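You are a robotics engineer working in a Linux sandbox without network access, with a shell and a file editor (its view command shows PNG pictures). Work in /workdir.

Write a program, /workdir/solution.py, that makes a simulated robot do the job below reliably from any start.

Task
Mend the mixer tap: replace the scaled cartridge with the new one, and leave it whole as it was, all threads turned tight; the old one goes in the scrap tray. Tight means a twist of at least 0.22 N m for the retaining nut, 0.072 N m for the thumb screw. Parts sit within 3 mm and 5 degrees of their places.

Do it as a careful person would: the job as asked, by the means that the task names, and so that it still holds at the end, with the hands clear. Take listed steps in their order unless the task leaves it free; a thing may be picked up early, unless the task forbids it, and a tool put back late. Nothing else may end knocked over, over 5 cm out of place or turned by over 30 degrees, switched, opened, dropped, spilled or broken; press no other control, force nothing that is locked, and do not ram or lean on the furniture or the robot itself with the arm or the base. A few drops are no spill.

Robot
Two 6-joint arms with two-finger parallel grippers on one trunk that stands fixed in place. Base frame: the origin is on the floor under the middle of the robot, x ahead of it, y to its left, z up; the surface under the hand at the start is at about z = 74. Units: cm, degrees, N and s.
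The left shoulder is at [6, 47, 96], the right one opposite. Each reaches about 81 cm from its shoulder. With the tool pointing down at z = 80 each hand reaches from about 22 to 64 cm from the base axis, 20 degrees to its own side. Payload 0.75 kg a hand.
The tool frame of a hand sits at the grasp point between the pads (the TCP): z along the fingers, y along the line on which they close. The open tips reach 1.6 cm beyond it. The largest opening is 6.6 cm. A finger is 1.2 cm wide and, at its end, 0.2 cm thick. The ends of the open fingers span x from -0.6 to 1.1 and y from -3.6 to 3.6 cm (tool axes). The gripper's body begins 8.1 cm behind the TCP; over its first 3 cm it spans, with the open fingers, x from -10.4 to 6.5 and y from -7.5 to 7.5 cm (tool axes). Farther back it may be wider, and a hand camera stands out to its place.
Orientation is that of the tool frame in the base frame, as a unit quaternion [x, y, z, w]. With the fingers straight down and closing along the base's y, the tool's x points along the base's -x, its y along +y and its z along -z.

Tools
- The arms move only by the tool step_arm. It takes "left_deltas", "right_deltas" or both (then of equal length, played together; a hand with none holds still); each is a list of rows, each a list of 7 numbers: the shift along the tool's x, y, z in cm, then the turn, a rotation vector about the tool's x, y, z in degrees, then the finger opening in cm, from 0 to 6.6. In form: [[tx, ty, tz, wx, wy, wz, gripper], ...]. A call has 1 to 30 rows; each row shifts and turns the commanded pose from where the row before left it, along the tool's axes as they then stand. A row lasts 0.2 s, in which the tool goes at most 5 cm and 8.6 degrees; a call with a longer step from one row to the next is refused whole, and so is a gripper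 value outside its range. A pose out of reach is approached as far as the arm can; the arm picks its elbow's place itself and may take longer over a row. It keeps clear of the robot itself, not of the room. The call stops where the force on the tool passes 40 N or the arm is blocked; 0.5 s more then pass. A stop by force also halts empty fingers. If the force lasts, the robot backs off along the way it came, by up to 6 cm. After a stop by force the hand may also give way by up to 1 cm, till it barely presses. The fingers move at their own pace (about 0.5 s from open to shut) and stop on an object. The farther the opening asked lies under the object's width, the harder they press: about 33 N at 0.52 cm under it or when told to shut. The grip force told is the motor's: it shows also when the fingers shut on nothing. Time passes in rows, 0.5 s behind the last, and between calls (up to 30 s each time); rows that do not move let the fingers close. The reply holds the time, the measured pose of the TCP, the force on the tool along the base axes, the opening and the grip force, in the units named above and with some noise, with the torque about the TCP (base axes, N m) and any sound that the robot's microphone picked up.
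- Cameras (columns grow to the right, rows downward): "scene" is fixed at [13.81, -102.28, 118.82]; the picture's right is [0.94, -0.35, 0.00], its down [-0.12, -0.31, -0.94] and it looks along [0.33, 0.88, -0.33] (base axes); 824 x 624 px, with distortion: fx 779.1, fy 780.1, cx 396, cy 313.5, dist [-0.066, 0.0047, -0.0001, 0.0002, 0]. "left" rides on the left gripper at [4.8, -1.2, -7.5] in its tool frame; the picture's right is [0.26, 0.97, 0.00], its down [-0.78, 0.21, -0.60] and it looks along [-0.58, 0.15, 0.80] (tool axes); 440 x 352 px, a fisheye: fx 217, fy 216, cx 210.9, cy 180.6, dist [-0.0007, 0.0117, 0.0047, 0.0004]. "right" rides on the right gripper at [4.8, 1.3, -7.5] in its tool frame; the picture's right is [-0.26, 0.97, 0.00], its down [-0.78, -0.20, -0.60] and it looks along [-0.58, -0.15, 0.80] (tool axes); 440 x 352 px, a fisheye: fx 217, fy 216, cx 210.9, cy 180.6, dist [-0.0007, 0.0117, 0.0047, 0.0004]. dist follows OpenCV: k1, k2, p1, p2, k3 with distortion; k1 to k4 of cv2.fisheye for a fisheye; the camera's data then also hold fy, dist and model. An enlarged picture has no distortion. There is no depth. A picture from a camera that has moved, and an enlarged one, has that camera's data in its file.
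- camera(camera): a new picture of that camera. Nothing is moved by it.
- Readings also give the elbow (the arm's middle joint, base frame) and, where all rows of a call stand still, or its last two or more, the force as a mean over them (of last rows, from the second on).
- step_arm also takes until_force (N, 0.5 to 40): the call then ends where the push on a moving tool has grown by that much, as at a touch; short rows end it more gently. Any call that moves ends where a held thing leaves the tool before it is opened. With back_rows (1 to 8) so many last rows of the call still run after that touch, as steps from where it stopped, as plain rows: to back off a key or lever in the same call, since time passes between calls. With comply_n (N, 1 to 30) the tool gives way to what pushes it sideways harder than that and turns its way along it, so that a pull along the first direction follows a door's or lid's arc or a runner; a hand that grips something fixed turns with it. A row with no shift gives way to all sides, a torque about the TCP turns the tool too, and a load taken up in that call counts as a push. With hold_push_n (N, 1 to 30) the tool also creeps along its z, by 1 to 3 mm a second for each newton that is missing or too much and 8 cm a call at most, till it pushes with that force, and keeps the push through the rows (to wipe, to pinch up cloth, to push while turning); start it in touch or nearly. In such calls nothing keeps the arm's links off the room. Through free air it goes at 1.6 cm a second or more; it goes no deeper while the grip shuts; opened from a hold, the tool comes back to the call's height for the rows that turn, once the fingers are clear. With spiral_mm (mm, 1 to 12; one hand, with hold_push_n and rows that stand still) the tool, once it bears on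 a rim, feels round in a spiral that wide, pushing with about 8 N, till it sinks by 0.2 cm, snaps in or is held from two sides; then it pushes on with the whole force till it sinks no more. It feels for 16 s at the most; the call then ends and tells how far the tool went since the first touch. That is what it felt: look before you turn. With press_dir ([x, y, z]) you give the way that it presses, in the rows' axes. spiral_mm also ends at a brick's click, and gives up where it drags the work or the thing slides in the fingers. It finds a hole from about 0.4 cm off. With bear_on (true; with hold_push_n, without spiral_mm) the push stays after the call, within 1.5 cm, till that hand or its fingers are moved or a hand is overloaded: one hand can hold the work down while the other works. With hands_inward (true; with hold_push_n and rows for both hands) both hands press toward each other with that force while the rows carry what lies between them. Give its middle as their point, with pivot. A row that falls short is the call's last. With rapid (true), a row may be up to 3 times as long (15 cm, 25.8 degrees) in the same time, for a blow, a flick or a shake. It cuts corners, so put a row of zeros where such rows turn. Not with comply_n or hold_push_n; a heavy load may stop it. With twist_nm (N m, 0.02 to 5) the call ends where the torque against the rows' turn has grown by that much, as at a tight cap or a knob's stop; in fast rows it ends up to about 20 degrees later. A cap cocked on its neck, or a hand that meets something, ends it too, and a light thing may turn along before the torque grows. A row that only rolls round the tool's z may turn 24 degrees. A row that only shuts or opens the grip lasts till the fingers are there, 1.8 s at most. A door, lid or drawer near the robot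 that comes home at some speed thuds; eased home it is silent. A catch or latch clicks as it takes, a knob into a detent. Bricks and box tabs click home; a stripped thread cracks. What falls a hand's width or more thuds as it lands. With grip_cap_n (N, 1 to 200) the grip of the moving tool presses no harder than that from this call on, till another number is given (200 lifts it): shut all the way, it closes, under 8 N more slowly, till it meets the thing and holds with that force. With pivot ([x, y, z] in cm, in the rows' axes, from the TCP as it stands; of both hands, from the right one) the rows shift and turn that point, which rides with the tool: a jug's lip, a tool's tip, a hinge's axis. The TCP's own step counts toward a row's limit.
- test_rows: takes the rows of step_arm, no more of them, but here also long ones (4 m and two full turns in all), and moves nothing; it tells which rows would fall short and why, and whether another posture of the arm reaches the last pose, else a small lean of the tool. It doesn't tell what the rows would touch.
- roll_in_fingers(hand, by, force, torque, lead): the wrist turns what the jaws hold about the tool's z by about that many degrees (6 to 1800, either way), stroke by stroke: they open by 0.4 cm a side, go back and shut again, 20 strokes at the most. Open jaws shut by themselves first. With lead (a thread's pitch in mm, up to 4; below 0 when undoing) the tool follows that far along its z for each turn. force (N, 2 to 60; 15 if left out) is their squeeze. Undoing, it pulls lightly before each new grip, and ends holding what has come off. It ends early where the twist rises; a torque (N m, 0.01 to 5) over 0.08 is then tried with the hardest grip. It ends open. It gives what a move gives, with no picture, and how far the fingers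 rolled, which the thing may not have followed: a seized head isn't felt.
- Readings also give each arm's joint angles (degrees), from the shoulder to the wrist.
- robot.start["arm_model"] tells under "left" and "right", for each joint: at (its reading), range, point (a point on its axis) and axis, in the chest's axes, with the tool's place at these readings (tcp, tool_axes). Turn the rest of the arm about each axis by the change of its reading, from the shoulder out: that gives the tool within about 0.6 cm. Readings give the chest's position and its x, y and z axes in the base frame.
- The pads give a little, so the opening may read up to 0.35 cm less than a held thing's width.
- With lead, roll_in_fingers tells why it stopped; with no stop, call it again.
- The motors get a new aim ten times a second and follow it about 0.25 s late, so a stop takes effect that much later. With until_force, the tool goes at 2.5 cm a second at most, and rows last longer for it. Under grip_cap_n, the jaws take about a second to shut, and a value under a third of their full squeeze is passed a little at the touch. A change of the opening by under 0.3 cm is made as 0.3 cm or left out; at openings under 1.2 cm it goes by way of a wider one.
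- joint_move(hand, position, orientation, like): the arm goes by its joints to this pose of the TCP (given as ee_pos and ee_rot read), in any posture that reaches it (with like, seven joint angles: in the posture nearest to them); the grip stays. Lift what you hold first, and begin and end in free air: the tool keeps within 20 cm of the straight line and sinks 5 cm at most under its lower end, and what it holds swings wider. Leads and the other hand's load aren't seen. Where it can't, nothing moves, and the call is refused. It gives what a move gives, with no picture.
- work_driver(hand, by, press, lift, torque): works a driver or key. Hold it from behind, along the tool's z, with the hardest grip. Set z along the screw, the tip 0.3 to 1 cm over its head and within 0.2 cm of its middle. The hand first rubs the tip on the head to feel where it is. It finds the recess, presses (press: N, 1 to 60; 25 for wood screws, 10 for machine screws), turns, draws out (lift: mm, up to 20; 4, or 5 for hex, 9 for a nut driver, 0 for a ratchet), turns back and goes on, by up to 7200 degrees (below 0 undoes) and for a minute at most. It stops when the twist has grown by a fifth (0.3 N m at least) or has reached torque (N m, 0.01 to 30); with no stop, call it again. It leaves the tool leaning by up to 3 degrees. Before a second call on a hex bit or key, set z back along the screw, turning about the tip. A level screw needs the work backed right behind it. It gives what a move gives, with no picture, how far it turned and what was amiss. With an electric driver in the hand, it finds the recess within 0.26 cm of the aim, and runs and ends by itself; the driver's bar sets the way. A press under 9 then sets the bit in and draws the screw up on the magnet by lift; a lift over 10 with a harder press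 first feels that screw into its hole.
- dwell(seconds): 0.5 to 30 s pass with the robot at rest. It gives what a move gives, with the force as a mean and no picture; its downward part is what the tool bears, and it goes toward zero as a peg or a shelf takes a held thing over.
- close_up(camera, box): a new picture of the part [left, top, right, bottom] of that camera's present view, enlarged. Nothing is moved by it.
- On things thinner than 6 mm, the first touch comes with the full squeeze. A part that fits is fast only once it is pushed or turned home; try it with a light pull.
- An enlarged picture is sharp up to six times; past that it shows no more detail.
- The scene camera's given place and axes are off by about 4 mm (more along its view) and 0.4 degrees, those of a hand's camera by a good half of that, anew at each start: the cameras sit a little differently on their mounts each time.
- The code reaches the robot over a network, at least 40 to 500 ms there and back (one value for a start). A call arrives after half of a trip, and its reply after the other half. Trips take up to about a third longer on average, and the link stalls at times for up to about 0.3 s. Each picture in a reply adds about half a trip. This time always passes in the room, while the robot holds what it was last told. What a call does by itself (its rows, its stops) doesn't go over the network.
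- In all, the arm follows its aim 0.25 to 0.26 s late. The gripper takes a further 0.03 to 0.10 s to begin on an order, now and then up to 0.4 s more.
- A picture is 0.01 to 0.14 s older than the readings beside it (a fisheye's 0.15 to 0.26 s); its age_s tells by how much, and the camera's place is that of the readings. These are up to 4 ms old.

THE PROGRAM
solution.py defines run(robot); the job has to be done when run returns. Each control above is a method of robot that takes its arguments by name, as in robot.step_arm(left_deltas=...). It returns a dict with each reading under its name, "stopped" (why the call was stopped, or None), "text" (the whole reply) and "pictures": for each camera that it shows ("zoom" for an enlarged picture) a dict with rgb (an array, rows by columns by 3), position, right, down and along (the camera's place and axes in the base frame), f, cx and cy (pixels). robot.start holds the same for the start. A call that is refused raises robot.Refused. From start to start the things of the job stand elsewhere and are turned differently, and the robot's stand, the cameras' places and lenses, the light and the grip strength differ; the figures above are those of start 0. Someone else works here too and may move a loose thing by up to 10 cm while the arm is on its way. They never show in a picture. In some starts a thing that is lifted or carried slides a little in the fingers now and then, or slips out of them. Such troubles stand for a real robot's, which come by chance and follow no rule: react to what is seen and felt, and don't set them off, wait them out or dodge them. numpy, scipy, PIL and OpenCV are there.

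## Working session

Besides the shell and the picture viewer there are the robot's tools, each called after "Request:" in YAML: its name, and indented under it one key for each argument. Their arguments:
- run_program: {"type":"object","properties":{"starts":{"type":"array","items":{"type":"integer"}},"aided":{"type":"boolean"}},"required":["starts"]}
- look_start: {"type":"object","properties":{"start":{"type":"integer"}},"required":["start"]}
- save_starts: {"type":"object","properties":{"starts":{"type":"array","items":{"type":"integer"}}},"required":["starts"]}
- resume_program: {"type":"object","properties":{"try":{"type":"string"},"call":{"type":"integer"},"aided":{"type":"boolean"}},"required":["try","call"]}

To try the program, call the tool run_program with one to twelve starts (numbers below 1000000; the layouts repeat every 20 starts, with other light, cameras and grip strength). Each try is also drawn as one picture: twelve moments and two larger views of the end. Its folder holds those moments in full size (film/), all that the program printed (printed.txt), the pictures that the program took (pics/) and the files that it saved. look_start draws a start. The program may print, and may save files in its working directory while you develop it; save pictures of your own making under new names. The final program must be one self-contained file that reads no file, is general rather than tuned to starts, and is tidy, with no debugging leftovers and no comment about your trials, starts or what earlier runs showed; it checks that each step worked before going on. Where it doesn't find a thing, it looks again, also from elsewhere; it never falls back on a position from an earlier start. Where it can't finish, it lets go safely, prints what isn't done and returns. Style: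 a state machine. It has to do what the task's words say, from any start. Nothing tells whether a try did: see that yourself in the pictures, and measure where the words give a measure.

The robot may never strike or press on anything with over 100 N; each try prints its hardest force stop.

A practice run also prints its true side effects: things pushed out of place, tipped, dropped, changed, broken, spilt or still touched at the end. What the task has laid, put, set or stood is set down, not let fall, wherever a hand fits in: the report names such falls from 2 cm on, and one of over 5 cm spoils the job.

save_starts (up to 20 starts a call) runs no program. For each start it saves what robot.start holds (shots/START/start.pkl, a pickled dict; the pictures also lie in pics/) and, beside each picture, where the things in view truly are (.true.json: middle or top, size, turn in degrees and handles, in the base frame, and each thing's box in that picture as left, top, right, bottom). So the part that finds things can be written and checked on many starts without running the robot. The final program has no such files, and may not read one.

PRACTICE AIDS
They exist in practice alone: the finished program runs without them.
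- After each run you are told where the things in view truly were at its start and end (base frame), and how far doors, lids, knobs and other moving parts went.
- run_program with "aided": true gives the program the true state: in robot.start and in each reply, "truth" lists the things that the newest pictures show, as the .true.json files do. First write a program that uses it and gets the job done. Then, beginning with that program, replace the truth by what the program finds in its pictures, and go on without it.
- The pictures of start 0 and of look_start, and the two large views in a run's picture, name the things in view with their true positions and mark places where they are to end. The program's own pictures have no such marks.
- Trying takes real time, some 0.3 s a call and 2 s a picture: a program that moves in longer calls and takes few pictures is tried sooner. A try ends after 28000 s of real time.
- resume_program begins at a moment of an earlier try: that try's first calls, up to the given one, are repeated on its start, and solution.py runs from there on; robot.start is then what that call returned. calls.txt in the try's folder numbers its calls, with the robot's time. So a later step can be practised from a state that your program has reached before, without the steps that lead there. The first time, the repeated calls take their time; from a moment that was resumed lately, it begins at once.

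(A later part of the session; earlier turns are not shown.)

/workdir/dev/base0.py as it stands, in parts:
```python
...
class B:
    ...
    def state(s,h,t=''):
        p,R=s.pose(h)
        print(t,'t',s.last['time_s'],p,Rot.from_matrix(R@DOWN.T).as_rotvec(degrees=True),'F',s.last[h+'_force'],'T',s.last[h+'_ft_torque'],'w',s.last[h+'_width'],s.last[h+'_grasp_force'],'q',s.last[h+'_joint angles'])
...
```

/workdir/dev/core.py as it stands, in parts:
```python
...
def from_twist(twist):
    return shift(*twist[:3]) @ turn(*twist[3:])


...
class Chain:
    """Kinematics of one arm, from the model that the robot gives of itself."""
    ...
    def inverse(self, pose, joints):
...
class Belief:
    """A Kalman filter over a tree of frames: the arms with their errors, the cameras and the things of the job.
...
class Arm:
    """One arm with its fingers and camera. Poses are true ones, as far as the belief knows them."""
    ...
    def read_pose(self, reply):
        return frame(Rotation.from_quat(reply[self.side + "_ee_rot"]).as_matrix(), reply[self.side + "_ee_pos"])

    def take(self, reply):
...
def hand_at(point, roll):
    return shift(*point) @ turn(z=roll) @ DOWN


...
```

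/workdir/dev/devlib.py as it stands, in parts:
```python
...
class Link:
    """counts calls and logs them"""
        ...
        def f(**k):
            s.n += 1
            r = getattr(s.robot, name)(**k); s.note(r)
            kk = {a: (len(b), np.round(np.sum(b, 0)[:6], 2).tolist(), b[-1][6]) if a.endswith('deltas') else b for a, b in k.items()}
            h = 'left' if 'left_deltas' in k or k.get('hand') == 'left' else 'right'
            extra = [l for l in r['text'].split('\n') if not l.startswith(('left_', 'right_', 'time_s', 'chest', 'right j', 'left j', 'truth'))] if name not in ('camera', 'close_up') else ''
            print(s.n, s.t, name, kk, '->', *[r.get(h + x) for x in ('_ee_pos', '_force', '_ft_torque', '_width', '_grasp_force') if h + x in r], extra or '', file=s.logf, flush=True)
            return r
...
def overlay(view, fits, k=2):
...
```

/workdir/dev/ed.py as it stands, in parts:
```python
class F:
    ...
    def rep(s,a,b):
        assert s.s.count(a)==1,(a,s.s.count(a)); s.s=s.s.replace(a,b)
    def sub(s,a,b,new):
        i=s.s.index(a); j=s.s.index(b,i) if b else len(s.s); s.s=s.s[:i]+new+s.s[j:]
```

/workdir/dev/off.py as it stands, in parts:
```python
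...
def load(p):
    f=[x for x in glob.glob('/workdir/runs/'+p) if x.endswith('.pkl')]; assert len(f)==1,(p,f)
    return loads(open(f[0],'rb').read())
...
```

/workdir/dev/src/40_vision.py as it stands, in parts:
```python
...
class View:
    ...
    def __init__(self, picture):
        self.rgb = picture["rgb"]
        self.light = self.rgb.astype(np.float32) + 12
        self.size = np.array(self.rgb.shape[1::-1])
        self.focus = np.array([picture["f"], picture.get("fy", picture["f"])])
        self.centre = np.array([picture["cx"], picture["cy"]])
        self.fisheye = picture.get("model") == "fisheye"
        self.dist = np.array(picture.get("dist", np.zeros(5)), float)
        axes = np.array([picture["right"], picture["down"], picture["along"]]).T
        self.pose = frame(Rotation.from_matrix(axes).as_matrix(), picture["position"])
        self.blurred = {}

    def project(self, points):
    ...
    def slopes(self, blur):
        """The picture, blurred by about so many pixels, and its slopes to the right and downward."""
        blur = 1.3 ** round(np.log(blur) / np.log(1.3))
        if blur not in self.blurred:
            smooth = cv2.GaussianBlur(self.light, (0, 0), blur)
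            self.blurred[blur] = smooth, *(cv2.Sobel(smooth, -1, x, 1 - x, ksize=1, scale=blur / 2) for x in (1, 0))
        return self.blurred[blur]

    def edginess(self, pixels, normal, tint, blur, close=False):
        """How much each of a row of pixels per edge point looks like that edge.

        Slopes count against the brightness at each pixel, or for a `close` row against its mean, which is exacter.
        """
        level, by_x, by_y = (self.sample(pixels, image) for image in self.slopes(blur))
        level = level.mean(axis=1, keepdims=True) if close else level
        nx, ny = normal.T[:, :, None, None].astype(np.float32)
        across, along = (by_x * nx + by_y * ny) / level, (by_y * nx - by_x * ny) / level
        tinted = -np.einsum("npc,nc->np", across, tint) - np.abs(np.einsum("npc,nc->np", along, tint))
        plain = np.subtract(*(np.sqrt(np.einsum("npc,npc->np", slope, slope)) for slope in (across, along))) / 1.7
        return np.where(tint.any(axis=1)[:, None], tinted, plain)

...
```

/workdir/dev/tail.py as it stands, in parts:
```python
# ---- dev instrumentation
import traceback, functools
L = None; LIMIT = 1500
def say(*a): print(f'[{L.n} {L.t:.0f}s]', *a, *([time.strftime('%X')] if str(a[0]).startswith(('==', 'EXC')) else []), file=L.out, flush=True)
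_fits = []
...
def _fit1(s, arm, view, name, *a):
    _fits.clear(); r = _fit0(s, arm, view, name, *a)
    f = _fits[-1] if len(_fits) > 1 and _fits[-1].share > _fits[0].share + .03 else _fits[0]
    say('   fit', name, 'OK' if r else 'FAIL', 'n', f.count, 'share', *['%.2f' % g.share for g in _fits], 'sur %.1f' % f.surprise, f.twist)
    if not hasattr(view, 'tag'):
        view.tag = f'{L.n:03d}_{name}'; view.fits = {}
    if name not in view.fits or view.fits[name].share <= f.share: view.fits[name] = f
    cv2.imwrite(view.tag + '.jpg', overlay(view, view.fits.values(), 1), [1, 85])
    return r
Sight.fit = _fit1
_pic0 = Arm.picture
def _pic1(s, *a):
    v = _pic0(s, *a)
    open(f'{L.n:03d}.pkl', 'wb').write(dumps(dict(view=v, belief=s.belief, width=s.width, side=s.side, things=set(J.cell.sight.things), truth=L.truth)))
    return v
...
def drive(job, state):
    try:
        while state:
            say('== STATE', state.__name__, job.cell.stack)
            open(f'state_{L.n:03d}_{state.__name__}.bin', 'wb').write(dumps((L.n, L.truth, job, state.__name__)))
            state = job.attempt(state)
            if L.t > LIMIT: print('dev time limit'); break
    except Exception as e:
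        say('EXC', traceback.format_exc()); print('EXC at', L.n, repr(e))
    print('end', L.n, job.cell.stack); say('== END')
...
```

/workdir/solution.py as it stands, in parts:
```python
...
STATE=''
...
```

```bash
cd /workdir && cat runs/020_start2/log.txt | cut -c1-200 | grep -v "   fit\|   truth" | sed -n 20,80p; sed -n 50,110p runs/020_start2/calls_log.txt | cut -c1-250
```

```text
[49 105s]   creep -1.8 3 -> False p[ 40.   -30.79  76.32] F[-5.8 -2.9  7.2] Tz 0.04 q6 110.5 w 2.21 29.0  
[52 109s] == STATE resume ['old', 'nut', 'dome', 'lever', 'screw'] 10:45:54
[52 109s] == STATE take_off ['old', 'nut', 'dome', 'lever', 'screw'] 10:45:54
[52 109s] approach right screw -100.7
[64 128s]   settle 1.6 0.07 -> [ 0.02 -0.05  0.44 -0.07  0.57  0.02]
[65 129s]   close_on right screw -> p[40.74 -0.36 92.93] F[5.  7.4 1.2] Tz -0.01 q6 152.5 w 1.43 29.3  
[65 129s] unscrew right screw
[66 133s]   roll -314.45 -> p[40.72 -0.37 93.01] F[-7.4 -8.8 -1.2] Tz -0.03 q6 -161.3 w 1.43 28.9  
[68 139s]   roll 323.35 -> p[40.96 -0.58 93.28] F[-1.8 -2.  -1.4] Tz 0.0 q6 161.1 w 3.02 0.1  
[71 142s]   settle 1.6 0.07 3 -> [ 0.15  0.11 -1.78 -0.68  2.21  0.07]
[73 145s] !! SETBACK the fingers shut to 0.0 cm, which is not the screw | truth {'mixer body': ([37.7, 0.2, 80.7], -95.0, 0), 'new cartridge': ([48.0, -47.1, 77.7], -105.0, 0), 'mixer lever': ([36.2, 
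[73 145s] == STATE recover ['old', 'nut', 'dome', 'lever', 'screw'] 10:46:41
[75 147s]   creep 0.6 10 -> True p[40.95 -0.36 95.33] F[1.  0.4 0.8] Tz -0.03 q6 161.5 w 4.56 0.0  
[77 151s] == STATE resume ['old', 'nut', 'dome', 'lever', 'screw'] 10:46:48
[77 151s] == STATE take_off ['old', 'nut', 'dome', 'lever', 'screw'] 10:46:48
[77 151s] approach right screw -100.67
[89 166s]   settle 1.6 0.07 -> [-0.08 -0.08  0.31 -0.25  0.41 -0.2 ]
[90 168s]   close_on right screw -> p[40.7  -0.4  93.25] F[-7.5 -9.9  0. ] Tz 0.0 q6 152.2 w 1.43 29.3  
[90 168s] unscrew right screw
[91 171s]   roll -314.15 -> p[40.67 -0.37 93.29] F[ -9.  -12.2   0.1] Tz -0.03 q6 -161.5 w 1.43 29.0  
[93 176s]   roll 323.75 -> p[40.81 -0.51 92.98] F[-6.2 -9.  -2.8] Tz -0.01 q6 161.2 w 3.02 0.0  
[96 182s]   settle 1.6 0.07 3 -> [-0.   -0.1  -0.17  0.    0.6   0.34]
[97 186s]   close_on right screw 200 -> p[40.75 -0.3  93.62] F[-7.1 -7.4 -0.1] Tz -0.02 q6 161.7 w 1.43 29.5  
[98 193s]   roll -323.7 -> p[40.78 -0.32 93.66] F[-7.  -9.2  0.4] Tz -0.03 q6 -161.9 w 1.43 29.0  
[100 228s]   roll 324.04 -> p[40.84 -0.33 93.43] F[-2.4 -4.  -0.1] Tz 0.01 q6 161.5 w 3.02 0.0  
[103 234s]   settle 1.6 0.07 3 -> [-0.1   0.01 -0.    0.23  0.47  0.39]
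[104 236s]   close_on right screw 200 -> p[40.7  -0.43 93.48] F[ 0.1 -0.1  0.6] Tz -0.03 q6 161.9 w 1.43 29.0  
[105 240s]   roll -323.88 -> p[40.67 -0.4  93.56] F[-6.3 -7.7 -0.3] Tz -0.02 q6 -161.4 w 1.43 28.6  
[107 246s]   roll 323.57 -> p[40.73 -0.42 93.88] F[-5.5 -8.8 -1.2] Tz -0.03 q6 161.2 w 3.02 0.2  
[110 252s]   settle 1.6 0.07 3 -> [ 0.06  0.15 -0.4  -0.46  1.25  0.05]
[111 254s]   close_on right screw 200 -> p[40.76 -0.28 93.99] F[-0.9 -1.3  0. ] Tz -0.02 q6 161.3 w 1.4 29.8  
[112 259s]   roll -323.31 -> p[40.8  -0.32 94.02] F[6.7 8.1 0.8] Tz -0.15 q6 -160.8 w 1.43 28.6  
[114 265s]   roll 323.75 -> p[40.79 -0.23 94.46] F[4.1 6.9 0.6] Tz 0.02 q6 161.4 w 3.02 0.0  
[117 271s]   settle 1.6 0.07 3 -> [ 0.12  0.05 -0.58 -0.16  1.45  0.47]
[119 275s] !! SETBACK the fingers shut to 0.0 cm, which is not the screw | truth {'mixer body': ([37.7, 0.2, 80.7], -95.0, 0), 'new cartridge': ([48.0, -47.1, 77.7], -105.0, 0), 'mixer lever': ([36.3,
[119 275s] == STATE recover ['old', 'nut', 'dome', 'lever', 'screw'] 11:37:35
[121 280s]   creep 0.6 10 -> True p[40.87 -0.26 94.85] F[ 0.2  1.3 -1.1] Tz -0.05 q6 161.9 w 4.59 0.0  
[123 285s] == STATE resume ['old', 'nut', 'dome', 'lever', 'screw'] 11:37:45
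[123 285s] == STATE take_off ['old', 'nut', 'dome', 'lever', 'screw'] 11:37:45
[123 285s] approach right screw -100.65
[129 299s]   settle 1.6 0.07 -> [ 0.03  0.02  0.11 -0.36  0.61 -0.16]
[130 300s]   close_on right screw -> p[40.73 -0.28 93.58] F[11.  13.1  0. ] Tz -0.01 q6 152.2 w 1.43 28.7  
[130 300s] unscrew right screw
[131 305s]   roll -314.18 -> p[40.8  -0.32 94.36] F[-2.6 -3.6 -2.7] Tz -0.01 q6 -161.7 w 1.43 29.1  
[133 312s]   roll 323.81 -> p[40.87 -0.24 94.4 ] F[4.9 7.4 1.1] Tz 0.02 q6 161.4 w 3.02 0.0  
[136 318s]   settle 1.6 0.07 3 -> [ 0.16  0.02 -0.37 -0.06  1.11  0.6 ]
[137 320s]   close_on right screw 200 -> p[40.81 -0.17 93.82] F[ 7.6 10.3  0.7] Tz -0.07 q6 162.0 w 1.43 28.4  
[138 323s]   ** right p[40.9  -0.17 95.12] F[3.2 5.4 0.8] Tz 0.02 q6 64.3 w 0.0 20.9 stopped in row 5 (right hand): the held thing left the tool; the commanded pose is now the measured one 
[138 323s]   roll -324.0 -> p[40.9  -0.17 95.12] F[3.2 5.4 0.8] Tz 0.02 q6 64.3 w 0.0 20.9 stopped in row 5 (right hand): the held thing left the tool; the commanded pose is now the measured one 
[138 323s] !! SETBACK the right arm was stopped: stopped in row 5 (right hand): the held thing left the tool; the commanded pose is now the measured one | truth {'mixer body': ([37.6, 0.2, 80.7], -95.
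[138 323s] == STATE recover ['old', 'nut', 'dome', 'lever', 'screw'] 11:38:36
[142 331s]   creep 0.6 10 -> True p[40.94 -0.13 95.9 ] F[0.5 1.5 0. ] Tz 0.0 q6 64.2 w 1.6 0.0  
[144 336s] == STATE resume ['old', 'nut', 'dome', 'lever', 'screw'] 11:38:51
[144 336s] == STATE take_off ['old', 'nut', 'dome', 'lever', 'screw'] 11:38:51
[144 336s] approach right screw -100.64
[156 364s]   settle 1.6 0.07 -> [-0.   -0.14  0.57 -0.22 -0.03 -0.49]
[157 366s]   close_on right screw -> p[40.7  -0.27 92.88] F[-5.3 -6.7  2.3] Tz 0.01 q6 152.0 w 1.4 29.5  
[157 366s] unscrew right screw
[158 371s]   ** right p[41.97 -1.14 92.96] F[-6.  -6.9 -2.2] Tz -0.01 q6 -158.4 w 0.0 22.2 stopped in row 14 (right hand): the held thing left the tool; the commanded pose is now the measured one 
[158 371s]   roll -313.99 -> p[41.97 -1.14 92.96] F[-6.  -6.9 -2.2] Tz -0.01 q6 -158.4 w 0.0 22.2 stopped in row 14 (right hand): the held thing left the tool; the commanded pose is now the measured o
[158 371s] !! SETBACK the right arm was stopped: stopped in row 14 (right hand): the held thing left the tool; the commanded pose is now the measured one | truth {'mixer body': ([37.6, 0.2, 80.7], -95
50 107.4 step_arm {'right_deltas': (1, [0.0, 0.0, 0.0, 0.0, 0.0, 0.0], 3.9)} -> [39.57, -30.56, 76.44] [2.3, 0.8, 0.0] [-0.08, 0.16, 0.03] 3.92 0.0 
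51 109.3 step_arm {'right_deltas': (6, [0.31, 0.17, -4.31, -0.91, 0.38, -0.12], 3.9)} -> [39.41, -30.72, 79.67] [0.6, 0.5, -4.8] [0.11, -0.16, -0.08] 3.92 0.0 
52 109.3 close_up {'camera': 'right', 'box': [159, 80, 260, 180]} -> 
53 115.5 step_arm {'right_deltas': (20, [30.96, -2.24, -16.9, -1.26, 1.73, 8.55], 3.05)} -> [39.6, -0.31, 98.06] [-2.9, -3.9, 0.3] [0.01, -0.07, -0.02] 3.02 0.1 
54 115.5 close_up {'camera': 'right', 'box': [126, 25, 279, 175]} -> 
55 115.5 close_up {'camera': 'right', 'box': [165, 88, 254, 176]} -> 
56 119.2 step_arm {'right_deltas': (8, [-0.55, 0.19, 4.4, 2.69, -3.65, 0.62], 3.05)} -> [39.63, -0.58, 93.7] [2.2, 2.4, 2.5] [-0.17, 0.12, -0.03] 3.02 0.1 
57 120.4 step_arm {'right_deltas': (2, [0.18, 0.09, -0.19, -0.28, 0.54, -0.01], 3.05)} -> [39.83, -0.51, 93.58] [-0.1, 1.1, 1.3] [-0.22, 0.03, 0.01] 3.02 0.0 
58 121.5 step_arm {'right_deltas': (2, [-0.02, -0.33, -1.02, -0.28, 0.52, -0.27], 3.05)} -> [39.7, -0.68, 93.27] [10.9, 13.5, 1.6] [-0.16, 0.13, 0.0] 3.02 0.0 
59 122.6 step_arm {'right_deltas': (2, [0.28, -0.01, -0.63, -0.51, 0.98, -0.16], 3.05)} -> [39.78, -0.49, 94.43] [-2.2, -3.1, -4.0] [0.15, -0.06, -0.01] 3.02 0.1 
60 123.7 step_arm {'right_deltas': (2, [-0.21, -0.13, 2.06, 1.13, -2.14, -0.0], 3.05)} -> [39.62, -0.57, 93.31] [0.1, -1.0, 0.8] [-0.01, 0.05, 0.01] 3.02 0.0 
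61 124.8 step_arm {'right_deltas': (2, [0.18, 0.13, -1.6, -0.93, 1.77, 0.02], 3.05)} -> [39.72, -0.39, 93.75] [7.4, 10.5, 2.1] [-0.09, 0.06, 0.05] 3.02 0.1 
62 125.9 step_arm {'right_deltas': (2, [-0.27, 0.03, 0.17, 0.31, -0.58, 0.17], 3.05)} -> [39.58, -0.59, 93.71] [-2.0, -4.1, -2.6] [0.17, -0.14, 0.01] 3.02 0.1 
63 127.0 step_arm {'right_deltas': (2, [0.13, 0.2, 1.02, 0.24, -0.46, 0.09], 3.05)} -> [39.7, -0.4, 93.79] [-8.1, -10.6, -1.7] [0.12, -0.08, -0.01] 3.02 0.0 
64 128.2 step_arm {'right_deltas': (2, [-0.22, -0.02, -0.19, 0.12, -0.22, 0.1], 3.05)} -> [39.66, -0.48, 93.2] [3.7, 5.3, 1.3] [0.12, -0.1, 0.0] 3.02 0.1 
65 129.3 step_arm {'right_deltas': (1, [0.0, 0.0, 0.0, 0.0, 0.0, 0.0], 0.0), 'grip_cap_n': 200} -> [39.69, -0.52, 93.21] [5.0, 7.4, 1.2] [-0.08, 0.0, -0.01] 1.43 29.3 
66 133.0 step_arm {'right_deltas': (14, [0.0, 0.0, 0.0, 0.0, 0.0, -314.45], 0.0)} -> [39.67, -0.53, 93.28] [-7.4, -8.8, -1.2] [0.23, -0.12, -0.03] 1.43 28.9 
67 134.9 step_arm {'right_deltas': (1, [0.0, 0.0, 0.0, 0.0, 0.0, 0.0], 3.05)} -> [39.68, -0.53, 93.28] [-3.4, -3.7, -1.6] [0.07, -0.06, 0.01] 3.02 0.1 
68 138.6 step_arm {'right_deltas': (14, [0.0, 0.0, 0.0, 0.0, 0.0, 323.35], 3.05)} -> [39.9, -0.74, 93.54] [-1.8, -2.0, -1.4] [0.01, -0.03, 0.0] 3.02 0.1 
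69 140.0 step_arm {'right_deltas': (2, [0.32, -0.42, -0.94, -0.42, 1.19, -0.51], 3.05)} -> [39.62, -0.31, 94.0] [4.3, 7.5, 1.3] [-0.13, 0.13, 0.02] 3.02 0.0 
70 141.1 step_arm {'right_deltas': (2, [-0.37, 0.27, 1.06, 0.51, -1.48, 0.39], 3.05)} -> [39.52, -0.45, 93.21] [8.9, 13.6, 5.7] [-0.12, 0.06, 0.0] 3.05 0.1 
71 142.3 step_arm {'right_deltas': (2, [0.13, 0.2, -1.74, -0.65, 1.92, 0.14], 3.05)} -> [39.8, -0.47, 95.44] [-1.7, -1.1, -0.5] [-0.02, 0.04, 0.0] 3.02 0.1 
72 143.4 step_arm {'right_deltas': (1, [0.0, 0.0, 0.0, 0.0, 0.0, 0.0], 0.0), 'grip_cap_n': 200} -> [39.79, -0.52, 94.41] [7.6, 11.1, 1.8] [-0.14, 0.16, 0.02] 0.0 21.3 
73 144.9 step_arm {'right_deltas': (1, [0.0, 0.0, 0.0, 0.0, 0.0, 0.0], 3.05)} -> [40.45, -0.86, 94.25] [9.7, 11.0, 5.8] [-0.15, 0.08, 0.0] 2.97 0.1 
74 146.1 step_arm {'right_deltas': (1, [0.0, 0.0, 0.0, 0.0, 0.0, 0.0], 4.57)} -> [39.74, -0.48, 94.54] [2.2, 2.5, 1.4] [-0.15, 0.14, -0.01] 4.56 0.0 
75 147.2 step_arm {'right_deltas': (2, [0.01, -0.0, -0.38, -0.12, 0.36, -0.01], 4.57)} -> [39.88, -0.55, 95.57] [1.0, 0.4, 0.8] [0.04, 0.03, -0.03] 4.56 0.0 
76 149.9 step_arm {'right_deltas': (9, [0.37, -0.09, -5.85, -2.06, 6.25, -0.17], 4.57)} -> [39.86, -0.63, 100.3] [9.9, 12.6, 3.3] [-0.16, 0.16, 0.0] 4.56 0.1 
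77 150.8 step_arm {'left_deltas': (1, [0.0, 0.0, 0.0, 0.0, 0.0, 0.0], 6.6)} -> [29.89, 35.34, 104.13] [0.3, -0.1, -0.5] [0.0, -0.03, 0.02] 6.61 0.0 
78 153.0 step_arm {'right_deltas': (5, [-0.19, -0.32, 3.12, 1.51, -3.76, -9.62], 3.05)} -> [39.82, -0.56, 99.22] [0.8, 0.7, 1.6] [-0.11, 0.16, 0.03] 3.08 0.1 
79 153.0 close_up {'camera': 'right', 'box': [129, 30, 273, 168]} -> 
80 153.0 close_up {'camera': 'right', 'box': [163, 87, 246, 169]} -> 
81 157.1 step_arm {'right_deltas': (9, [-0.26, -0.17, 5.5, 2.98, -4.88, 0.5], 3.05)} -> [39.49, -0.52, 93.37] [1.0, 2.5, 2.8] [-0.16, 0.14, 0.01] 3.08 0.0 
82 158.3 step_arm {'right_deltas': (2, [0.08, 0.37, -1.43, -0.87, 1.68, 0.27], 3.05)} -> [39.76, -0.16, 94.58] [-3.8, -3.9, -0.3] [0.15, -0.08, 0.01] 3.08 0.1 
83 159.4 step_arm {'right_deltas': (2, [-0.66, 0.01, 2.14, 0.94, -2.56, -0.14], 3.05)} -> [39.68, -0.38, 93.2] [7.3, 10.8, 10.6] [-0.11, -0.05, -0.04] 3.08 0.4 
84 160.6 step_arm {'right_deltas': (2, [-0.12, 0.03, -1.44, -0.56, 1.04, 0.1], 3.05)} -> [39.51, -0.73, 93.22] [9.2, 13.1, 5.3] [-0.09, 0.09, 0.01] 3.08 0.4 
85 161.7 step_arm {'right_deltas': (2, [0.31, 0.21, 0.28, -0.23, 0.43, 0.02], 3.05)} -> [39.99, -0.81, 93.58] [2.7, 4.2, 2.4] [-0.15, 0.11, 0.01] 3.08 0.1 
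86 162.8 step_arm {'right_deltas': (2, [0.33, -0.52, -0.49, -0.28, 0.5, -0.62], 3.05)} -> [39.68, -0.53, 93.86] [-6.5, -8.5, -2.0] [0.18, -0.12, -0.02] 3.08 0.0 
87 163.9 step_arm {'right_deltas': (2, [-0.02, 0.0, 0.74, 0.34, -0.63, 0.01], 3.05)} -> [39.65, -0.55, 93.19] [-4.2, -5.3, 0.2] [0.18, -0.12, -0.03] 3.08 0.3 
88 165.0 step_arm {'right_deltas': (2, [0.08, 0.03, -1.56, -0.77, 1.45, -0.02], 3.05)} -> [39.7, -0.52, 94.01] [4.1, 5.6, -0.3] [-0.02, 0.06, 0.0] 3.08 0.0 
89 166.4 step_arm {'right_deltas': (2, [-0.08, -0.07, 1.43, 0.72, -1.34, -0.02], 3.05)} -> [39.59, -0.57, 93.38] [-6.7, -9.3, -1.9] [0.15, -0.08, 0.03] 3.08 0.1 
90 167.5 step_arm {'right_deltas': (1, [0.0, 0.0, 0.0, 0.0, 0.0, 0.0], 0.0), 'grip_cap_n': 200} -> [39.66, -0.59, 93.52] [-7.5, -9.9, 0.0] [0.15, -0.16, 0.0] 1.43 29.3 
91 171.0 step_arm {'right_deltas': (14, [0.0, 0.0, 0.0, 0.0, 0.0, -314.15], 0.0)} -> [39.63, -0.56, 93.56] [-9.0, -12.2, 0.1] [0.22, -0.06, -0.03] 1.43 29.0 
92 172.1 step_arm {'right_deltas': (1, [0.0, 0.0, 0.0, 0.0, 0.0, 0.0], 3.05)} -> [39.7, -0.45, 93.4] [3.3, 5.0, 2.6] [-0.16, 0.16, 0.0] 3.02 0.1 
93 176.2 step_arm {'right_deltas': (14, [0.0, 0.0, 0.0, 0.0, 0.0, 323.75], 3.05)} -> [39.77, -0.69, 93.25] [-6.2, -9.0, -2.8] [0.09, -0.12, -0.01] 3.02 0.0 
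94 178.1 step_arm {'right_deltas': (2, [0.2, -0.2, -1.67, -0.6, 1.75, -0.26], 3.05)} -> [39.47, -0.42, 93.31] [2.6, 1.4, -3.0] [0.09, -0.05, 0.04] 3.02 0.1 
95 179.4 step_arm {'right_deltas': (2, [-0.07, 0.39, -0.56, -0.2, 0.6, 0.39], 3.05)} -> [39.72, -0.45, 94.43] [-2.7, -2.3, -3.6] [0.18, -0.1, 0.02] 3.02 0.1 
96 182.0 step_arm {'right_deltas': (2, [-0.14, -0.08, 1.94, 1.37, -2.16, -0.33], 3.05)} -> [39.59, -0.49, 93.86] [-6.7, -9.6, -1.1] [0.12, -0.17, -0.04] 3.02 0.0 
97 186.3 step_arm {'right_deltas': (1, [0.0, 0.0, 0.0, 0.0, 0.0, 0.0], 0.0), 'grip_cap_n': 200} -> [39.71, -0.5, 93.89] [-7.1, -7.4, -0.1] [0.17, -0.21, -0.02] 1.43 29.5 
98 192.8 step_arm {'right_deltas': (14, [0.0, 0.0, 0.0, 0.0, 0.0, -323.7], 0.0)} -> [39.74, -0.52, 93.93] [-7.0, -9.2, 0.4] [0.16, -0.1, -0.03] 1.43 29.0 
99 224.3 step_arm {'right_deltas': (1, [0.0, 0.0, 0.0, 0.0, 0.0, 0.0], 3.05)} -> [39.76, -0.49, 94.12] [-5.1, -7.1, -1.8] [0.18, -0.04, 0.0] 3.02 0.1 
100 227.8 step_arm {'right_deltas': (14, [0.0, 0.0, 0.0, 0.0, 0.0, 324.04], 3.05)} -> [39.8, -0.52, 93.7] [-2.4, -4.0, -0.1] [-0.03, 0.0, 0.01] 3.02 0.0 
101 229.8 step_arm {'right_deltas': (2, [-0.07, -0.28, -1.01, -0.2, 0.58, -0.23], 3.05)} -> [39.57, -0.49, 93.36] [8.3, 11.7, 0.6] [-0.1, 0.12, 0.02] 3.02 0.2 
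102 231.7 step_arm {'right_deltas': (2, [0.07, 0.26, -0.8, -0.35, 1.05, 0.21], 3.05)} -> [39.64, -0.42, 93.97] [5.9, 8.7, -0.6] [-0.07, 0.06, -0.02] 3.02 0.1 
103 233.6 step_arm {'right_deltas': (2, [-0.23, 0.11, 1.42, 0.56, -1.64, 0.2], 3.05)} -> [39.67, -0.62, 93.76] [-1.7, -2.4, 0.0] [0.05, -0.04, 0.02] 3.02 0.0 
104 235.5 step_arm {'right_deltas': (1, [0.0, 0.0, 0.0, 0.0, 0.0, 0.0], 0.0), 'grip_cap_n': 200} -> [39.66, -0.62, 93.76] [0.1, -0.1, 0.6] [-0.03, 0.1, -0.03] 1.43 29.0 
105 239.8 step_arm {'right_deltas': (14, [0.0, 0.0, 0.0, 0.0, 0.0, -323.88], 0.0)} -> [39.63, -0.59, 93.83] [-6.3, -7.7, -0.3] [0.23, -0.15, -0.02] 1.43 28.6 
106 242.1 step_arm {'right_deltas': (1, [0.0, 0.0, 0.0, 0.0, 0.0, 0.0], 3.05)} -> [39.61, -0.6, 93.89] [-6.0, -7.1, -2.1] [0.13, -0.08, -0.01] 3.02 0.1 
107 246.4 step_arm {'right_deltas': (14, [0.0, 0.0, 0.0, 0.0, 0.0, 323.57], 3.05)} -> [39.69, -0.62, 94.15] [-5.5, -8.8, -1.2] [0.1, -0.11, -0.03] 3.02 0.2 
108 248.3 step_arm {'right_deltas': (2, [0.22, -0.1, 0.27, -0.05, 0.13, -0.18], 3.05)} -> [39.81, -0.5, 93.84] [-6.5, -9.0, -1.4] [0.14, -0.1, 0.0] 3.02 0.0 
109 250.4 step_arm {'right_deltas': (2, [-0.12, -0.19, -0.94, -0.16, 0.47, -0.12], 3.05)} -> [39.6, -0.67, 93.33] [1.2, 2.3, -2.2] [0.15, -0.05, 0.03] 3.02 0.1 
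110 252.3 step_arm {'right_deltas': (2, [0.2, 0.11, -0.49, -0.96, 1.0, -0.26], 3.05)} -> [39.83, -0.53, 94.21] [-1.7, -2.9, -3.5] [0.18, -0.04, -0.04] 3.02 0.1 
```

```bash
cd /workdir && ls dev; ls runs | awk -F_ '{print $1}' | uniq -c | tr '\n' ' '; head -c 1500 runs/020_start2/calls.txt; cat dev/build.py; cat dev/ed.py
```

```text
ba1.py
ba2.py
ba3.py
ba4.py
ba5.py
ba6.py
base0.py
build.py
chk.py
core.py
devlib.py
e1.py
e10.py
e11.py
e2.py
e3.py
e4.py
e5.py
e6.py
e7.py
e8.py
e9.py
ed.py
exp1.py
idx.py
kin0.py
lib0.py
mont.py
off.py
reg_search.py
src
src_v1
src_v2
src_v3
tail.py
vis0.py
      1 002       1 003       1 004       1 005       1 006       1 007       1 008       1 009       1 010       1 011       1 012       1 013       1 014       1 015       2 016       1 017       1 018      12 019      12 020 1 4.9 s step_arm
2 11.2 s step_arm
3 11.4 s close_up
4 19.4 s step_arm
5 19.6 s close_up
6 20.7 s close_up
7 25.5 s step_arm
8 25.7 s close_up
9 26.6 s close_up
10 34.7 s step_arm
11 38.0 s step_arm
12 38.2 s close_up
13 39.3 s close_up
14 44.3 s step_arm
15 44.5 s close_up
16 45.6 s close_up
17 48.9 s step_arm
18 49.1 s camera
19 54.1 s step_arm
20 58.3 s step_arm
21 58.5 s camera
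22 61.4 s close_up
23 70.0 s step_arm
24 70.2 s close_up
25 71.1 s close_up
26 73.7 s step_arm
27 74.8 s step_arm
28 76.0 s step_arm
29 77.1 s step_arm
30 78.2 s step_arm
31 79.3 s step_arm
32 80.4 s step_arm
33 81.7 s step_arm
34 82.9 s step_arm
35 84.0 s step_arm
36 85.7 s step_arm
37 85.9 s close_up
38 91.0 s step_arm
39 91.2 s close_up
40 92.0 s close_up
41 96.8 s step_arm
42 97.0 s close_up
43 98.9 s step_arm
44 100.0 s step_arm
45 101.2 s step_arm
46 102.3 s step_arm
47 103.4 s step_arm
48 104.5 s step_arm
49 105.4 s step_arm
50 107.4 s step_arm
51 109.3 s step_arm
52 109.5 s close_up
53 115.5 s step_arm
54 115.7 s close_up
55 116.4 s close_up
56 119.2 s step_arm
57 120.4 s step_arm
58 121.5 s step_arm
59 122.6 s step_arm
60 123.7 s step_arm
61 124.8 s step_arm
62 125.9 s step_arm
63 127.0 s step_arm
64 128.2 s step_arm
65 129.3 s step_arm
66 133.0 s step_arm
67 134.9 s step_arm
68 138.6 s step_arm
69 140.0 s step_arm
70 141.1 s step_arm
71 142.3 s step_arm
72 143.4 s step_arm
73 144.9 s step_arm
74 146.1 s step_arm
75 147.2 s step_arm
76 149.9 s step_arm
77 150.8 s step_arm
78 153.0 s step_aimport sys,glob,base64,os,re
# usage: build.py [tail.py [state.pkl]]
src=''.join(open(f).read() for f in sorted(glob.glob('/workdir/dev/src/*.py')))
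open('/workdir/dev/core.py','w').write(src)
if len(sys.argv)>1:
    st=os.path.abspath(sys.argv[2]) if len(sys.argv)>2 else ''
    src+='\nSTATE='+repr(st)+'\n'+open('/workdir/dev/devlib.py').read()+'\n'+open(sys.argv[1]).read()
open('/workdir/solution.py','w').write(src.rstrip('\n')+'\n')
compile(src,'solution.py','exec')
class F:
    def __init__(s,p): s.p='/workdir/dev/'+p; s.s=open(s.p).read()
    def __enter__(s): return s
    def __exit__(s,t,*a):
        if t is None: open(s.p,'w').write(s.s)
    def rep(s,a,b):
        assert s.s.count(a)==1,(a,s.s.count(a)); s.s=s.s.replace(a,b)
    def sub(s,a,b,new):
        i=s.s.index(a); j=s.s.index(b,i) if b else len(s.s); s.s=s.s[:i]+new+s.s[j:]
```

```bash
cd /workdir && python3 - <<'E'
import pickle, numpy as np
s = pickle.load(open('shots/2/start.pkl','rb'))
print(s['text'][:3000])
print(s['arm_model']['right'])
E
```

```text
time_s: 0.0
left_ee_pos: [32.39, 14.17, 105.78]
left_ee_rot: [0.002, 1.0, 0.005, -0.004]
left_force: [1.2, 0.4, 0.0]
left_ft_torque: [0.04, -0.03, -0.01]
left_width: 6.61
left_grasp_force: 0.1
left_joint angles: [51.2, 12.8, 0.0, 73.7, 0.0, 94.3, 51.0]
left_elbow: [13.82, 37.33, 123.91]
right_ee_pos: [27.09, -10.02, 110.63]
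right_ee_rot: [-0.003, 1.0, -0.007, -0.004]
right_force: [-0.2, -0.7, -0.1]
right_ft_torque: [0.04, -0.01, 0.04]
right_width: 6.61
right_grasp_force: 0.1
right_joint angles: [60.3, 15.6, 0.0, 60.3, 0.0, 105.0, 60.0]
right_elbow: [12.8, -35.0, 123.29]
chest position: [0.0, 0.01, 95.98]
chest axes: [[1.0, 0.0, 0.0], [0.0, 1.0, 0.0], [0.0, 0.0, 1.0]]
{'at': [60.31, 15.59, 0.0, 60.28, 0.03, 105.04, 59.97], 'range': [[-175.0, 175.0], [-104.0, 70.0], [0.0, 0.0], [2.0, 178.0], [-175.0, 175.0], [-105.0, 126.0], [-175.0, 175.0]], 'point': [[6.0, -47.0, -4.8], [6.0, -47.0, 0.0], [6.0, -47.0, 0.0], [12.83, -35.01, 27.3], [22.44, -18.16, 32.18], [27.24, -9.74, 34.62], [27.16, -9.88, 24.15]], 'axis': [[0.0, 0.0, 1.0], [-0.8687, 0.4953, 0.0], [0.0, 0.0, 0.0], [-0.8687, 0.4953, 0.0], [0.4803, 0.8425, 0.2442], [-0.8688, 0.4951, 0.0006], [-0.0083, -0.0135, -0.9999]], 'slides': [False, False, False, False, False, False, False], 'tcp': [27.08, -10.01, 14.65], 'tool_axes': [[-1.0, -0.0052, 0.0076], [-0.0053, 0.9999, -0.0135], [-0.0075, -0.0135, -0.9999]]}
```

```bash
cd /workdir/dev && python3 - <<'E'
from ed import F
with F('src/40_vision.py') as f:
    f.rep("        self.blurred = {}\n", "")
    f.sub("        blur = 1.3 ** round", "    def edginess", '''        smooth = cv2.GaussianBlur(self.light, (0, 0), blur)
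        return smooth, *(cv2.Sobel(smooth, -1, x, 1 - x, ksize=1, scale=blur / 2) for x in (1, 0))

''')
with F('tail.py') as f:
    f.rep("LIMIT = 1500", "LIMIT = 2600")
    f.rep("    if name not in view.fits or view.fits[name].share <= f.share: view.fits[name] = f\n    cv2.imwrite(view.tag + '.jpg', overlay(view, view.fits.values(), 1), [1, 85])\n",
          "    if name not in view.fits or view.fits[name].share <= f.share: view.fits[name] = f\n    cv2.imwrite(view.tag + '.jpg', overlay(view, view.fits.values(), 1), [1, 85])\n    _fits.clear()\n")
    f.rep("    v = _pic0(s, *a)\n", "    gc.collect(); v = _pic0(s, *a)\n")
    f.rep("import traceback, functools", "import traceback, functools, gc, resource")
    f.rep("say('== STATE', state.__name__, job.cell.stack)", "say('== STATE', state.__name__, job.cell.stack, resource.getrusage(0).ru_maxrss // 1024, 'MB')")
E
cat > id1.py <<'E'
def run(robot):
    L = Link(robot); b = Belief(); arm = Arm(L, b, 'right'); ch = arm.chain
    out = []
    def note(tag, r, cmd):
        arm.take(r)
        aim = ch.inverse(cmd, arm.joints)
        out.append(dict(tag=tag, t=r['time_s'], q=arm.joints.copy(), qr=np.array(r['right_joint angles'])[Chain.JOINTS], cmd=cmd.copy(), aim=aim, pose=arm.read_pose(r), F=arm.force, T=arm.torque))
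        print(tag, r['time_s'], 'p-cmd', arm.read_pose(r)[:3, 3] - cmd[:3, 3], 'q', arm.joints, 'q-aim', arm.joints - aim, 'F', arm.force)
    for x in (63.4, 61.5, 52):
        cmd = hand_at((x, -47, 93.35), 0)
        r = L.joint_move(hand='right', position=cmd[:3, 3].tolist(), orientation=Rotation.from_matrix(cmd[:3, :3]).as_quat().tolist())
        note('jm', r, cmd)
        def step(tag, rows):
            nonlocal cmd
            for row in rows: cmd = cmd @ from_twist(np.array(row, float))
            note(tag, L.step_arm(right_deltas=[[*map(float, row), 3.0] for row in rows]), cmd)
        Z = [0] * 6
        for i in range(6): step('zero', [Z])
        note('dwell', L.dwell(seconds=5), cmd)
        for k in range(4):
            step('down.3', [[0, 0, .3, 0, 0, 0]])
            for i in range(2): step('zero', [Z])
        for k in range(4):
            step('up.3', [[0, 0, -.3, 0, 0, 0]])
            for i in range(2): step('zero', [Z])
        step('down1.5', [[0, 0, .75, 0, 0, 0]] * 2)
        for i in range(4): step('zero', [Z])
        step('up1.5', [[0, 0, -.75, 0, 0, 0]] * 2)
        for i in range(4): step('zero', [Z])
        for s in (1, -1, 1):
            step('roll', [[0, 0, 0, 0, 0, 20 * s]] * 7)
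            for i in range(2): step('zero', [Z])
        step('roll', [[0, 0, 0, 0, 0, -20]] * 7)
        for k in range(3):
            step('in.2', [[.2, 0, 0, 0, 0, 0]]); step('zero', [Z])
        for k in range(3):
            step('out.2', [[-.2, 0, 0, 0, 0, 0]]); step('zero', [Z])
    pickle.dump(out, open('id.pkl', 'wb'))
E
cd .. && python3 dev/build.py dev/id1.py
```

```text
(no output)
```

Request:
run_program:
  starts: [2,34]
  aided: true

```text
start 2: the program ran to its end; ended at 207 s after 192 calls; force stops 0; side effects: none; picture: runs/021_start2/film.png
truly, at the start (base frame, cm): mixer body middle [37.7, 0.2, 80.7], turned -95.0 degrees; new cartridge middle [48.0, -47.1, 77.7], turned -105.0 degrees; mixer lever middle [36.3, 0.3, 90.7], turned -95.0 degrees; dome shroud middle [39.6, 0.0, 87.8], turned -95.0 degrees; screw cover middle [39.6, 0.0, 92.2], turned -95.0 degrees; scrap top [39.2, 26.3, 74.4], turned -111.0 degrees; scrap tray middle [39.2, 26.3, 75.5], turned -111.0 degrees
truly, at the end (base frame, cm): mixer body middle [37.7, 0.2, 80.7], turned -95.0 degrees; new cartridge middle [48.0, -47.1, 77.7], turned -105.0 degrees; mixer lever middle [36.3, 0.3, 90.7], turned -95.0 degrees; dome shroud middle [39.6, 0.0, 87.8], turned -95.0 degrees; screw cover middle [39.6, 0.0, 92.2], turned -95.0 degrees; scrap top [39.2, 26.3, 74.4], turned -111.0 degrees; brown parts tray middle [42.3, -37.4, 74.8], turned -105.0 degrees; scrap tray middle [39.2, 26.3, 75.5], turned -111.0 degrees; yellow t-shirt middle [93.3, -45.6, 77.6], its own corners (two of the hem, then the upper outer ends) [[85.4, -46.0, 74.5], [92.6, -45.2, 74.5], [98.2, -55.4, 74.5], [87.8, -37.9, 74.5]], the middle of its top edge [101.7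, -47.9, 74.9], 21% lying open; small washing tub middle [93.0, -46.5, 78.5], turned -90.0 degrees
0.07 23.95 83.28  0.   74.53  0.22] q-aim [-0.06  1.17  0.57  0.   -0.02  0.28] F [ 0.6 -0.2 -1.3]
zero 189.7 p-cmd [-0.33 -0.05 -1.2 ] q [-0.07 23.96 83.23  0.   74.58  0.22] q-aim [-0.06  1.18  0.52  0.    0.02  0.28] F [ 0.8 -0.1 -0.7]
roll 191.8 p-cmd [-0.3  -0.04 -1.15] q [ -0.02  23.9   83.23  -0.1   74.51 139.72] q-aim [ 0.    1.17  0.43 -0.13  0.07 -0.2 ] F [ 4.8  0.2 -0.5]
zero 192.7 p-cmd [-0.29 -0.04 -1.15] q [ -0.09  23.87  83.27   0.05  74.42 139.61] q-aim [-0.06  1.15  0.47  0.02 -0.02 -0.31] F [ 6.1 -0.3 -0.4]
zero 193.7 p-cmd [-0.29 -0.04 -1.14] q [ -0.09  23.86  83.26   0.05  74.44 139.61] q-aim [-0.06  1.14  0.46  0.02 -0.   -0.31] F [ 6.1  0.  -1. ]
roll 195.8 p-cmd [-0.32 -0.02 -1.12] q [-0.04 23.85 83.24  0.   74.56  0.37] q-aim [-0.03  1.08  0.52  0.01  0.01  0.43] F [-2.   0.  -2.5]
in.2 196.7 p-cmd [-0.18 -0.03 -1.29] q [-0.05 23.84 83.6   0.   74.21  0.24] q-aim [-0.04  1.44  0.28  0.   -0.12  0.3 ] F [ 8.1 -0.5  0. ]
zero 197.6 p-cmd [-0.19 -0.03 -1.29] q [-0.05 23.82 83.63  0.   74.2   0.24] q-aim [-0.04  1.42  0.31  0.   -0.13  0.3 ] F [ 8.7 -0.8 -1.1]
in.2 198.5 p-cmd [-0.25 -0.01 -1.5 ] q [-0.02 23.69 84.27  0.   74.03  0.27] q-aim [-0.02  1.67  0.36  0.01 -0.08  0.33] F [ 9.3  0.1 -0.6]
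zero 199.4 p-cmd [-0.25 -0.01 -1.48] q [-0.02 23.68 84.26  0.   74.06  0.27] q-aim [-0.02  1.65  0.34  0.01 -0.04  0.33] F [ 8.2 -0.2 -1.6]
in.2 200.3 p-cmd [-0.23 -0.04 -1.43] q [-0.06 23.31 84.74  0.   73.94  0.12] q-aim [-0.05  1.67  0.23  0.    0.05  0.18] F [10.4  0.1 -1. ]
zero 201.2 p-cmd [-0.26 -0.04 -1.42] q [-0.06 23.25 84.82  0.   73.93  0.12] q-aim [-0.05  1.6   0.31  0.    0.03  0.18] F [ 8.3 -0.7 -0.6]
out.2 202.1 p-cmd [-0.45 -0.04 -1.4 ] q [-0.06 23.25 84.77  0.   73.97  0.12] q-aim [-0.05  1.23  0.85  0.   -0.14  0.18] F [ 0.8  0.  -2.2]
zero 203.0 p-cmd [-0.44 -0.04 -1.38] q [-0.06 23.19 84.84 -0.   73.86  0.12] q-aim [-0.05  1.17  0.92  0.   -0.25  0.18] F [-0.6  0.  -2.7]
out.2 203.9 p-cmd [-0.48 -0.03 -1.19] q [-0.05 23.15 84.51  0.   73.88  0.13] q-aim [-0.04  0.75  1.19  0.   -0.45  0.19] F [-3.  -0.9 -2.1]
zero 204.8 p-cmd [-0.46 -0.03 -1.17] q [-0.05 23.1  84.55 -0.   73.78  0.13] q-aim [-0.04  0.7   1.23  0.   -0.55  0.19] F [-3.3  0.6 -3. ]
out.2 205.7 p-cmd [-0.43 -0.03 -0.89] q [-0.05 23.21 83.8  -0.   74.18  0.13] q-aim [-0.04  0.43  1.09  0.   -0.37  0.19] F [-5.7  0.2 -1. ]
zero 206.6 p-cmd [-0.42 -0.03 -0.88] q [-0.05 23.23 83.76 -0.   74.21  0.13] q-aim [-0.04  0.45  1.05  0.   -0.35  0.19] F [-4.4 -0.1 -1.8]

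start 34: the program ran to its end; ended at 211 s after 192 calls; force stops 0; side effects: none; picture: runs/021_start34/film.png
truly, at the start (base frame, cm): mixer body middle [33.5, 2.2, 80.7], turned -136.0 degrees; new cartridge middle [46.2, -38.6, 77.7], turned -101.0 degrees; mixer lever middle [32.5, 3.2, 90.7], turned -136.0 degrees; dome shroud middle [34.8, 0.8, 87.8], turned -136.0 degrees; screw cover middle [34.8, 0.8, 92.2], turned -136.0 degrees; scrap top [37.7, 30.1, 74.4], turned -106.0 degrees; scrap tray middle [37.7, 30.1, 75.5], turned -106.0 degrees; brown parts tray middle [39.8, -29.2, 74.8], turned -101.0 degrees
truly, at the end (base frame, cm): mixer body middle [33.5, 2.2, 80.7], turned -136.0 degrees; new cartridge middle [46.2, -38.6, 77.7], turned -101.0 degrees; mixer lever middle [32.5, 3.2, 90.7], turned -136.0 degrees; dome shroud middle [34.8, 0.8, 87.8], turned -136.0 degrees; screw cover middle [34.8, 0.8, 92.2], turned -136.0 degrees; scrap top [37.7, 30.1, 74.4], turned -106.0 degrees; brown parts tray middle [39.8, -29.2, 74.8], turned -101.0 degrees; scrap tray middle [37.7, 30.1, 75.5], turned -106.0 degrees; yellow t-shirt middle [88.3, -40.6, 77.6], its own corners (two of the hem, then the upper outer ends) [[80.4, -41.0, 74.5], [87.6, -40.2, 74.5], [93.2, -50.4, 74.5], [82.8, -32.9, 74.5]], the middle of its top edge [96.7, -42.9, 74.9], 21% lying open; small washing tub middle [88.0, -41.5, 78.5], turned -90.0 degrees
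p-cmd [-0.27  0.   -1.21] q [ 0.04 23.94 83.3  -0.11 74.28  0.36] q-aim [ 0.05  1.15  0.58 -0.11 -0.24  0.42] F [ 1.8 -0.4 -1. ]
zero 193.5 p-cmd [-0.26  0.   -1.2 ] q [ 0.04 23.95 83.26 -0.11 74.31  0.36] q-aim [ 0.05  1.16  0.54 -0.11 -0.21  0.42] F [ 1.4 -0.8 -1.8]
roll 195.6 p-cmd [-0.32  0.01 -1.21] q [  0.05  23.94  83.31  -0.1   74.38 139.53] q-aim [ 0.07  1.17  0.55 -0.13 -0.06 -0.39] F [ 5.9  0.  -0.8]
zero 196.5 p-cmd [-0.32  0.01 -1.19] q [  0.05  23.93  83.28  -0.1   74.41 139.64] q-aim [ 0.07  1.16  0.53 -0.13 -0.02 -0.29] F [ 0.3  0.3 -2.1]
zero 197.4 p-cmd [-0.31  0.01 -1.18] q [  0.05  23.94  83.24  -0.1   74.44 139.64] q-aim [ 0.07  1.17  0.49 -0.13  0.01 -0.29] F [ 0.3  0.6 -1.5]
roll 199.6 p-cmd [-0.34  0.04 -1.11] q [ 0.03 23.9  83.17  0.01 74.68  0.44] q-aim [0.05 1.11 0.45 0.01 0.16 0.5 ] F [-3.2  0.8 -0.5]
in.2 200.5 p-cmd [-0.14  0.04 -1.11] q [ 0.04 23.9  83.17  0.   74.68  0.21] q-aim [ 0.05  1.49 -0.16  0.    0.38  0.28] F [6.3 0.2 0.6]
zero 201.4 p-cmd [-0.15  0.04 -1.11] q [ 0.04 23.88 83.2   0.   74.67  0.21] q-aim [ 0.05  1.47 -0.13  0.    0.37  0.28] F [5.9 0.3 0.2]
in.2 202.3 p-cmd [-0.06  0.05 -1.29] q [ 0.05 23.93 83.48  0.   74.57  0.23] q-aim [ 0.06  1.9  -0.44  0.01  0.49  0.29] F [ 7.5 -0.4  0.4]
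zero 203.2 p-cmd [-0.07  0.05 -1.28] q [ 0.05 23.91 83.5   0.   74.57  0.23] q-aim [ 0.06  1.87 -0.42  0.01  0.49  0.29] F [ 8.7  0.  -0.7]
in.2 204.2 p-cmd [-0.13  0.03 -1.47] q [ 0.02 23.69 84.25  0.   74.28  0.09] q-aim [ 0.04  2.03 -0.27  0.    0.42  0.15] F [ 9.9  0.3 -0.4]
zero 205.1 p-cmd [-0.15  0.03 -1.48] q [ 0.02 23.66 84.32  0.   74.24  0.09] q-aim [ 0.04  2.   -0.2   0.    0.38  0.15] F [ 9.6  0.2 -0.4]
out.2 206.1 p-cmd [-0.35  0.03 -1.46] q [ 0.02 23.64 84.3   0.   74.27  0.09] q-aim [0.04 1.61 0.37 0.   0.19 0.15] F [ 3.3  0.5 -2.6]
zero 207.0 p-cmd [-0.34  0.03 -1.44] q [ 0.02 23.65 84.25  0.   74.32  0.09] q-aim [0.04 1.62 0.32 0.   0.24 0.15] F [ 4.2  0.4 -1.8]
out.2 207.9 p-cmd [-0.37  0.05 -1.28] q [ 0.05 23.65 83.92  0.   74.3   0.11] q-aim [ 0.06  1.23  0.6   0.   -0.    0.17] F [-2.8 -0.1 -2.3]
zero 208.8 p-cmd [-0.36  0.05 -1.26] q [ 0.05 23.65 83.87  0.   74.34  0.11] q-aim [0.06 1.24 0.55 0.   0.04 0.17] F [-2.6 -0.1 -2.1]
out.2 209.8 p-cmd [-0.35  0.03 -0.99] q [ 0.03 23.59 83.43  0.   74.4   0.09] q-aim [ 0.04  0.8   0.71  0.   -0.13  0.15] F [-5.8 -0.7 -1.1]
zero 210.7 p-cmd [-0.33  0.03 -0.97] q [ 0.03 23.54 83.47  0.   74.29  0.09] q-aim [ 0.04  0.75  0.75  0.   -0.23  0.15] F [-6.   0.6 -1.6]
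```

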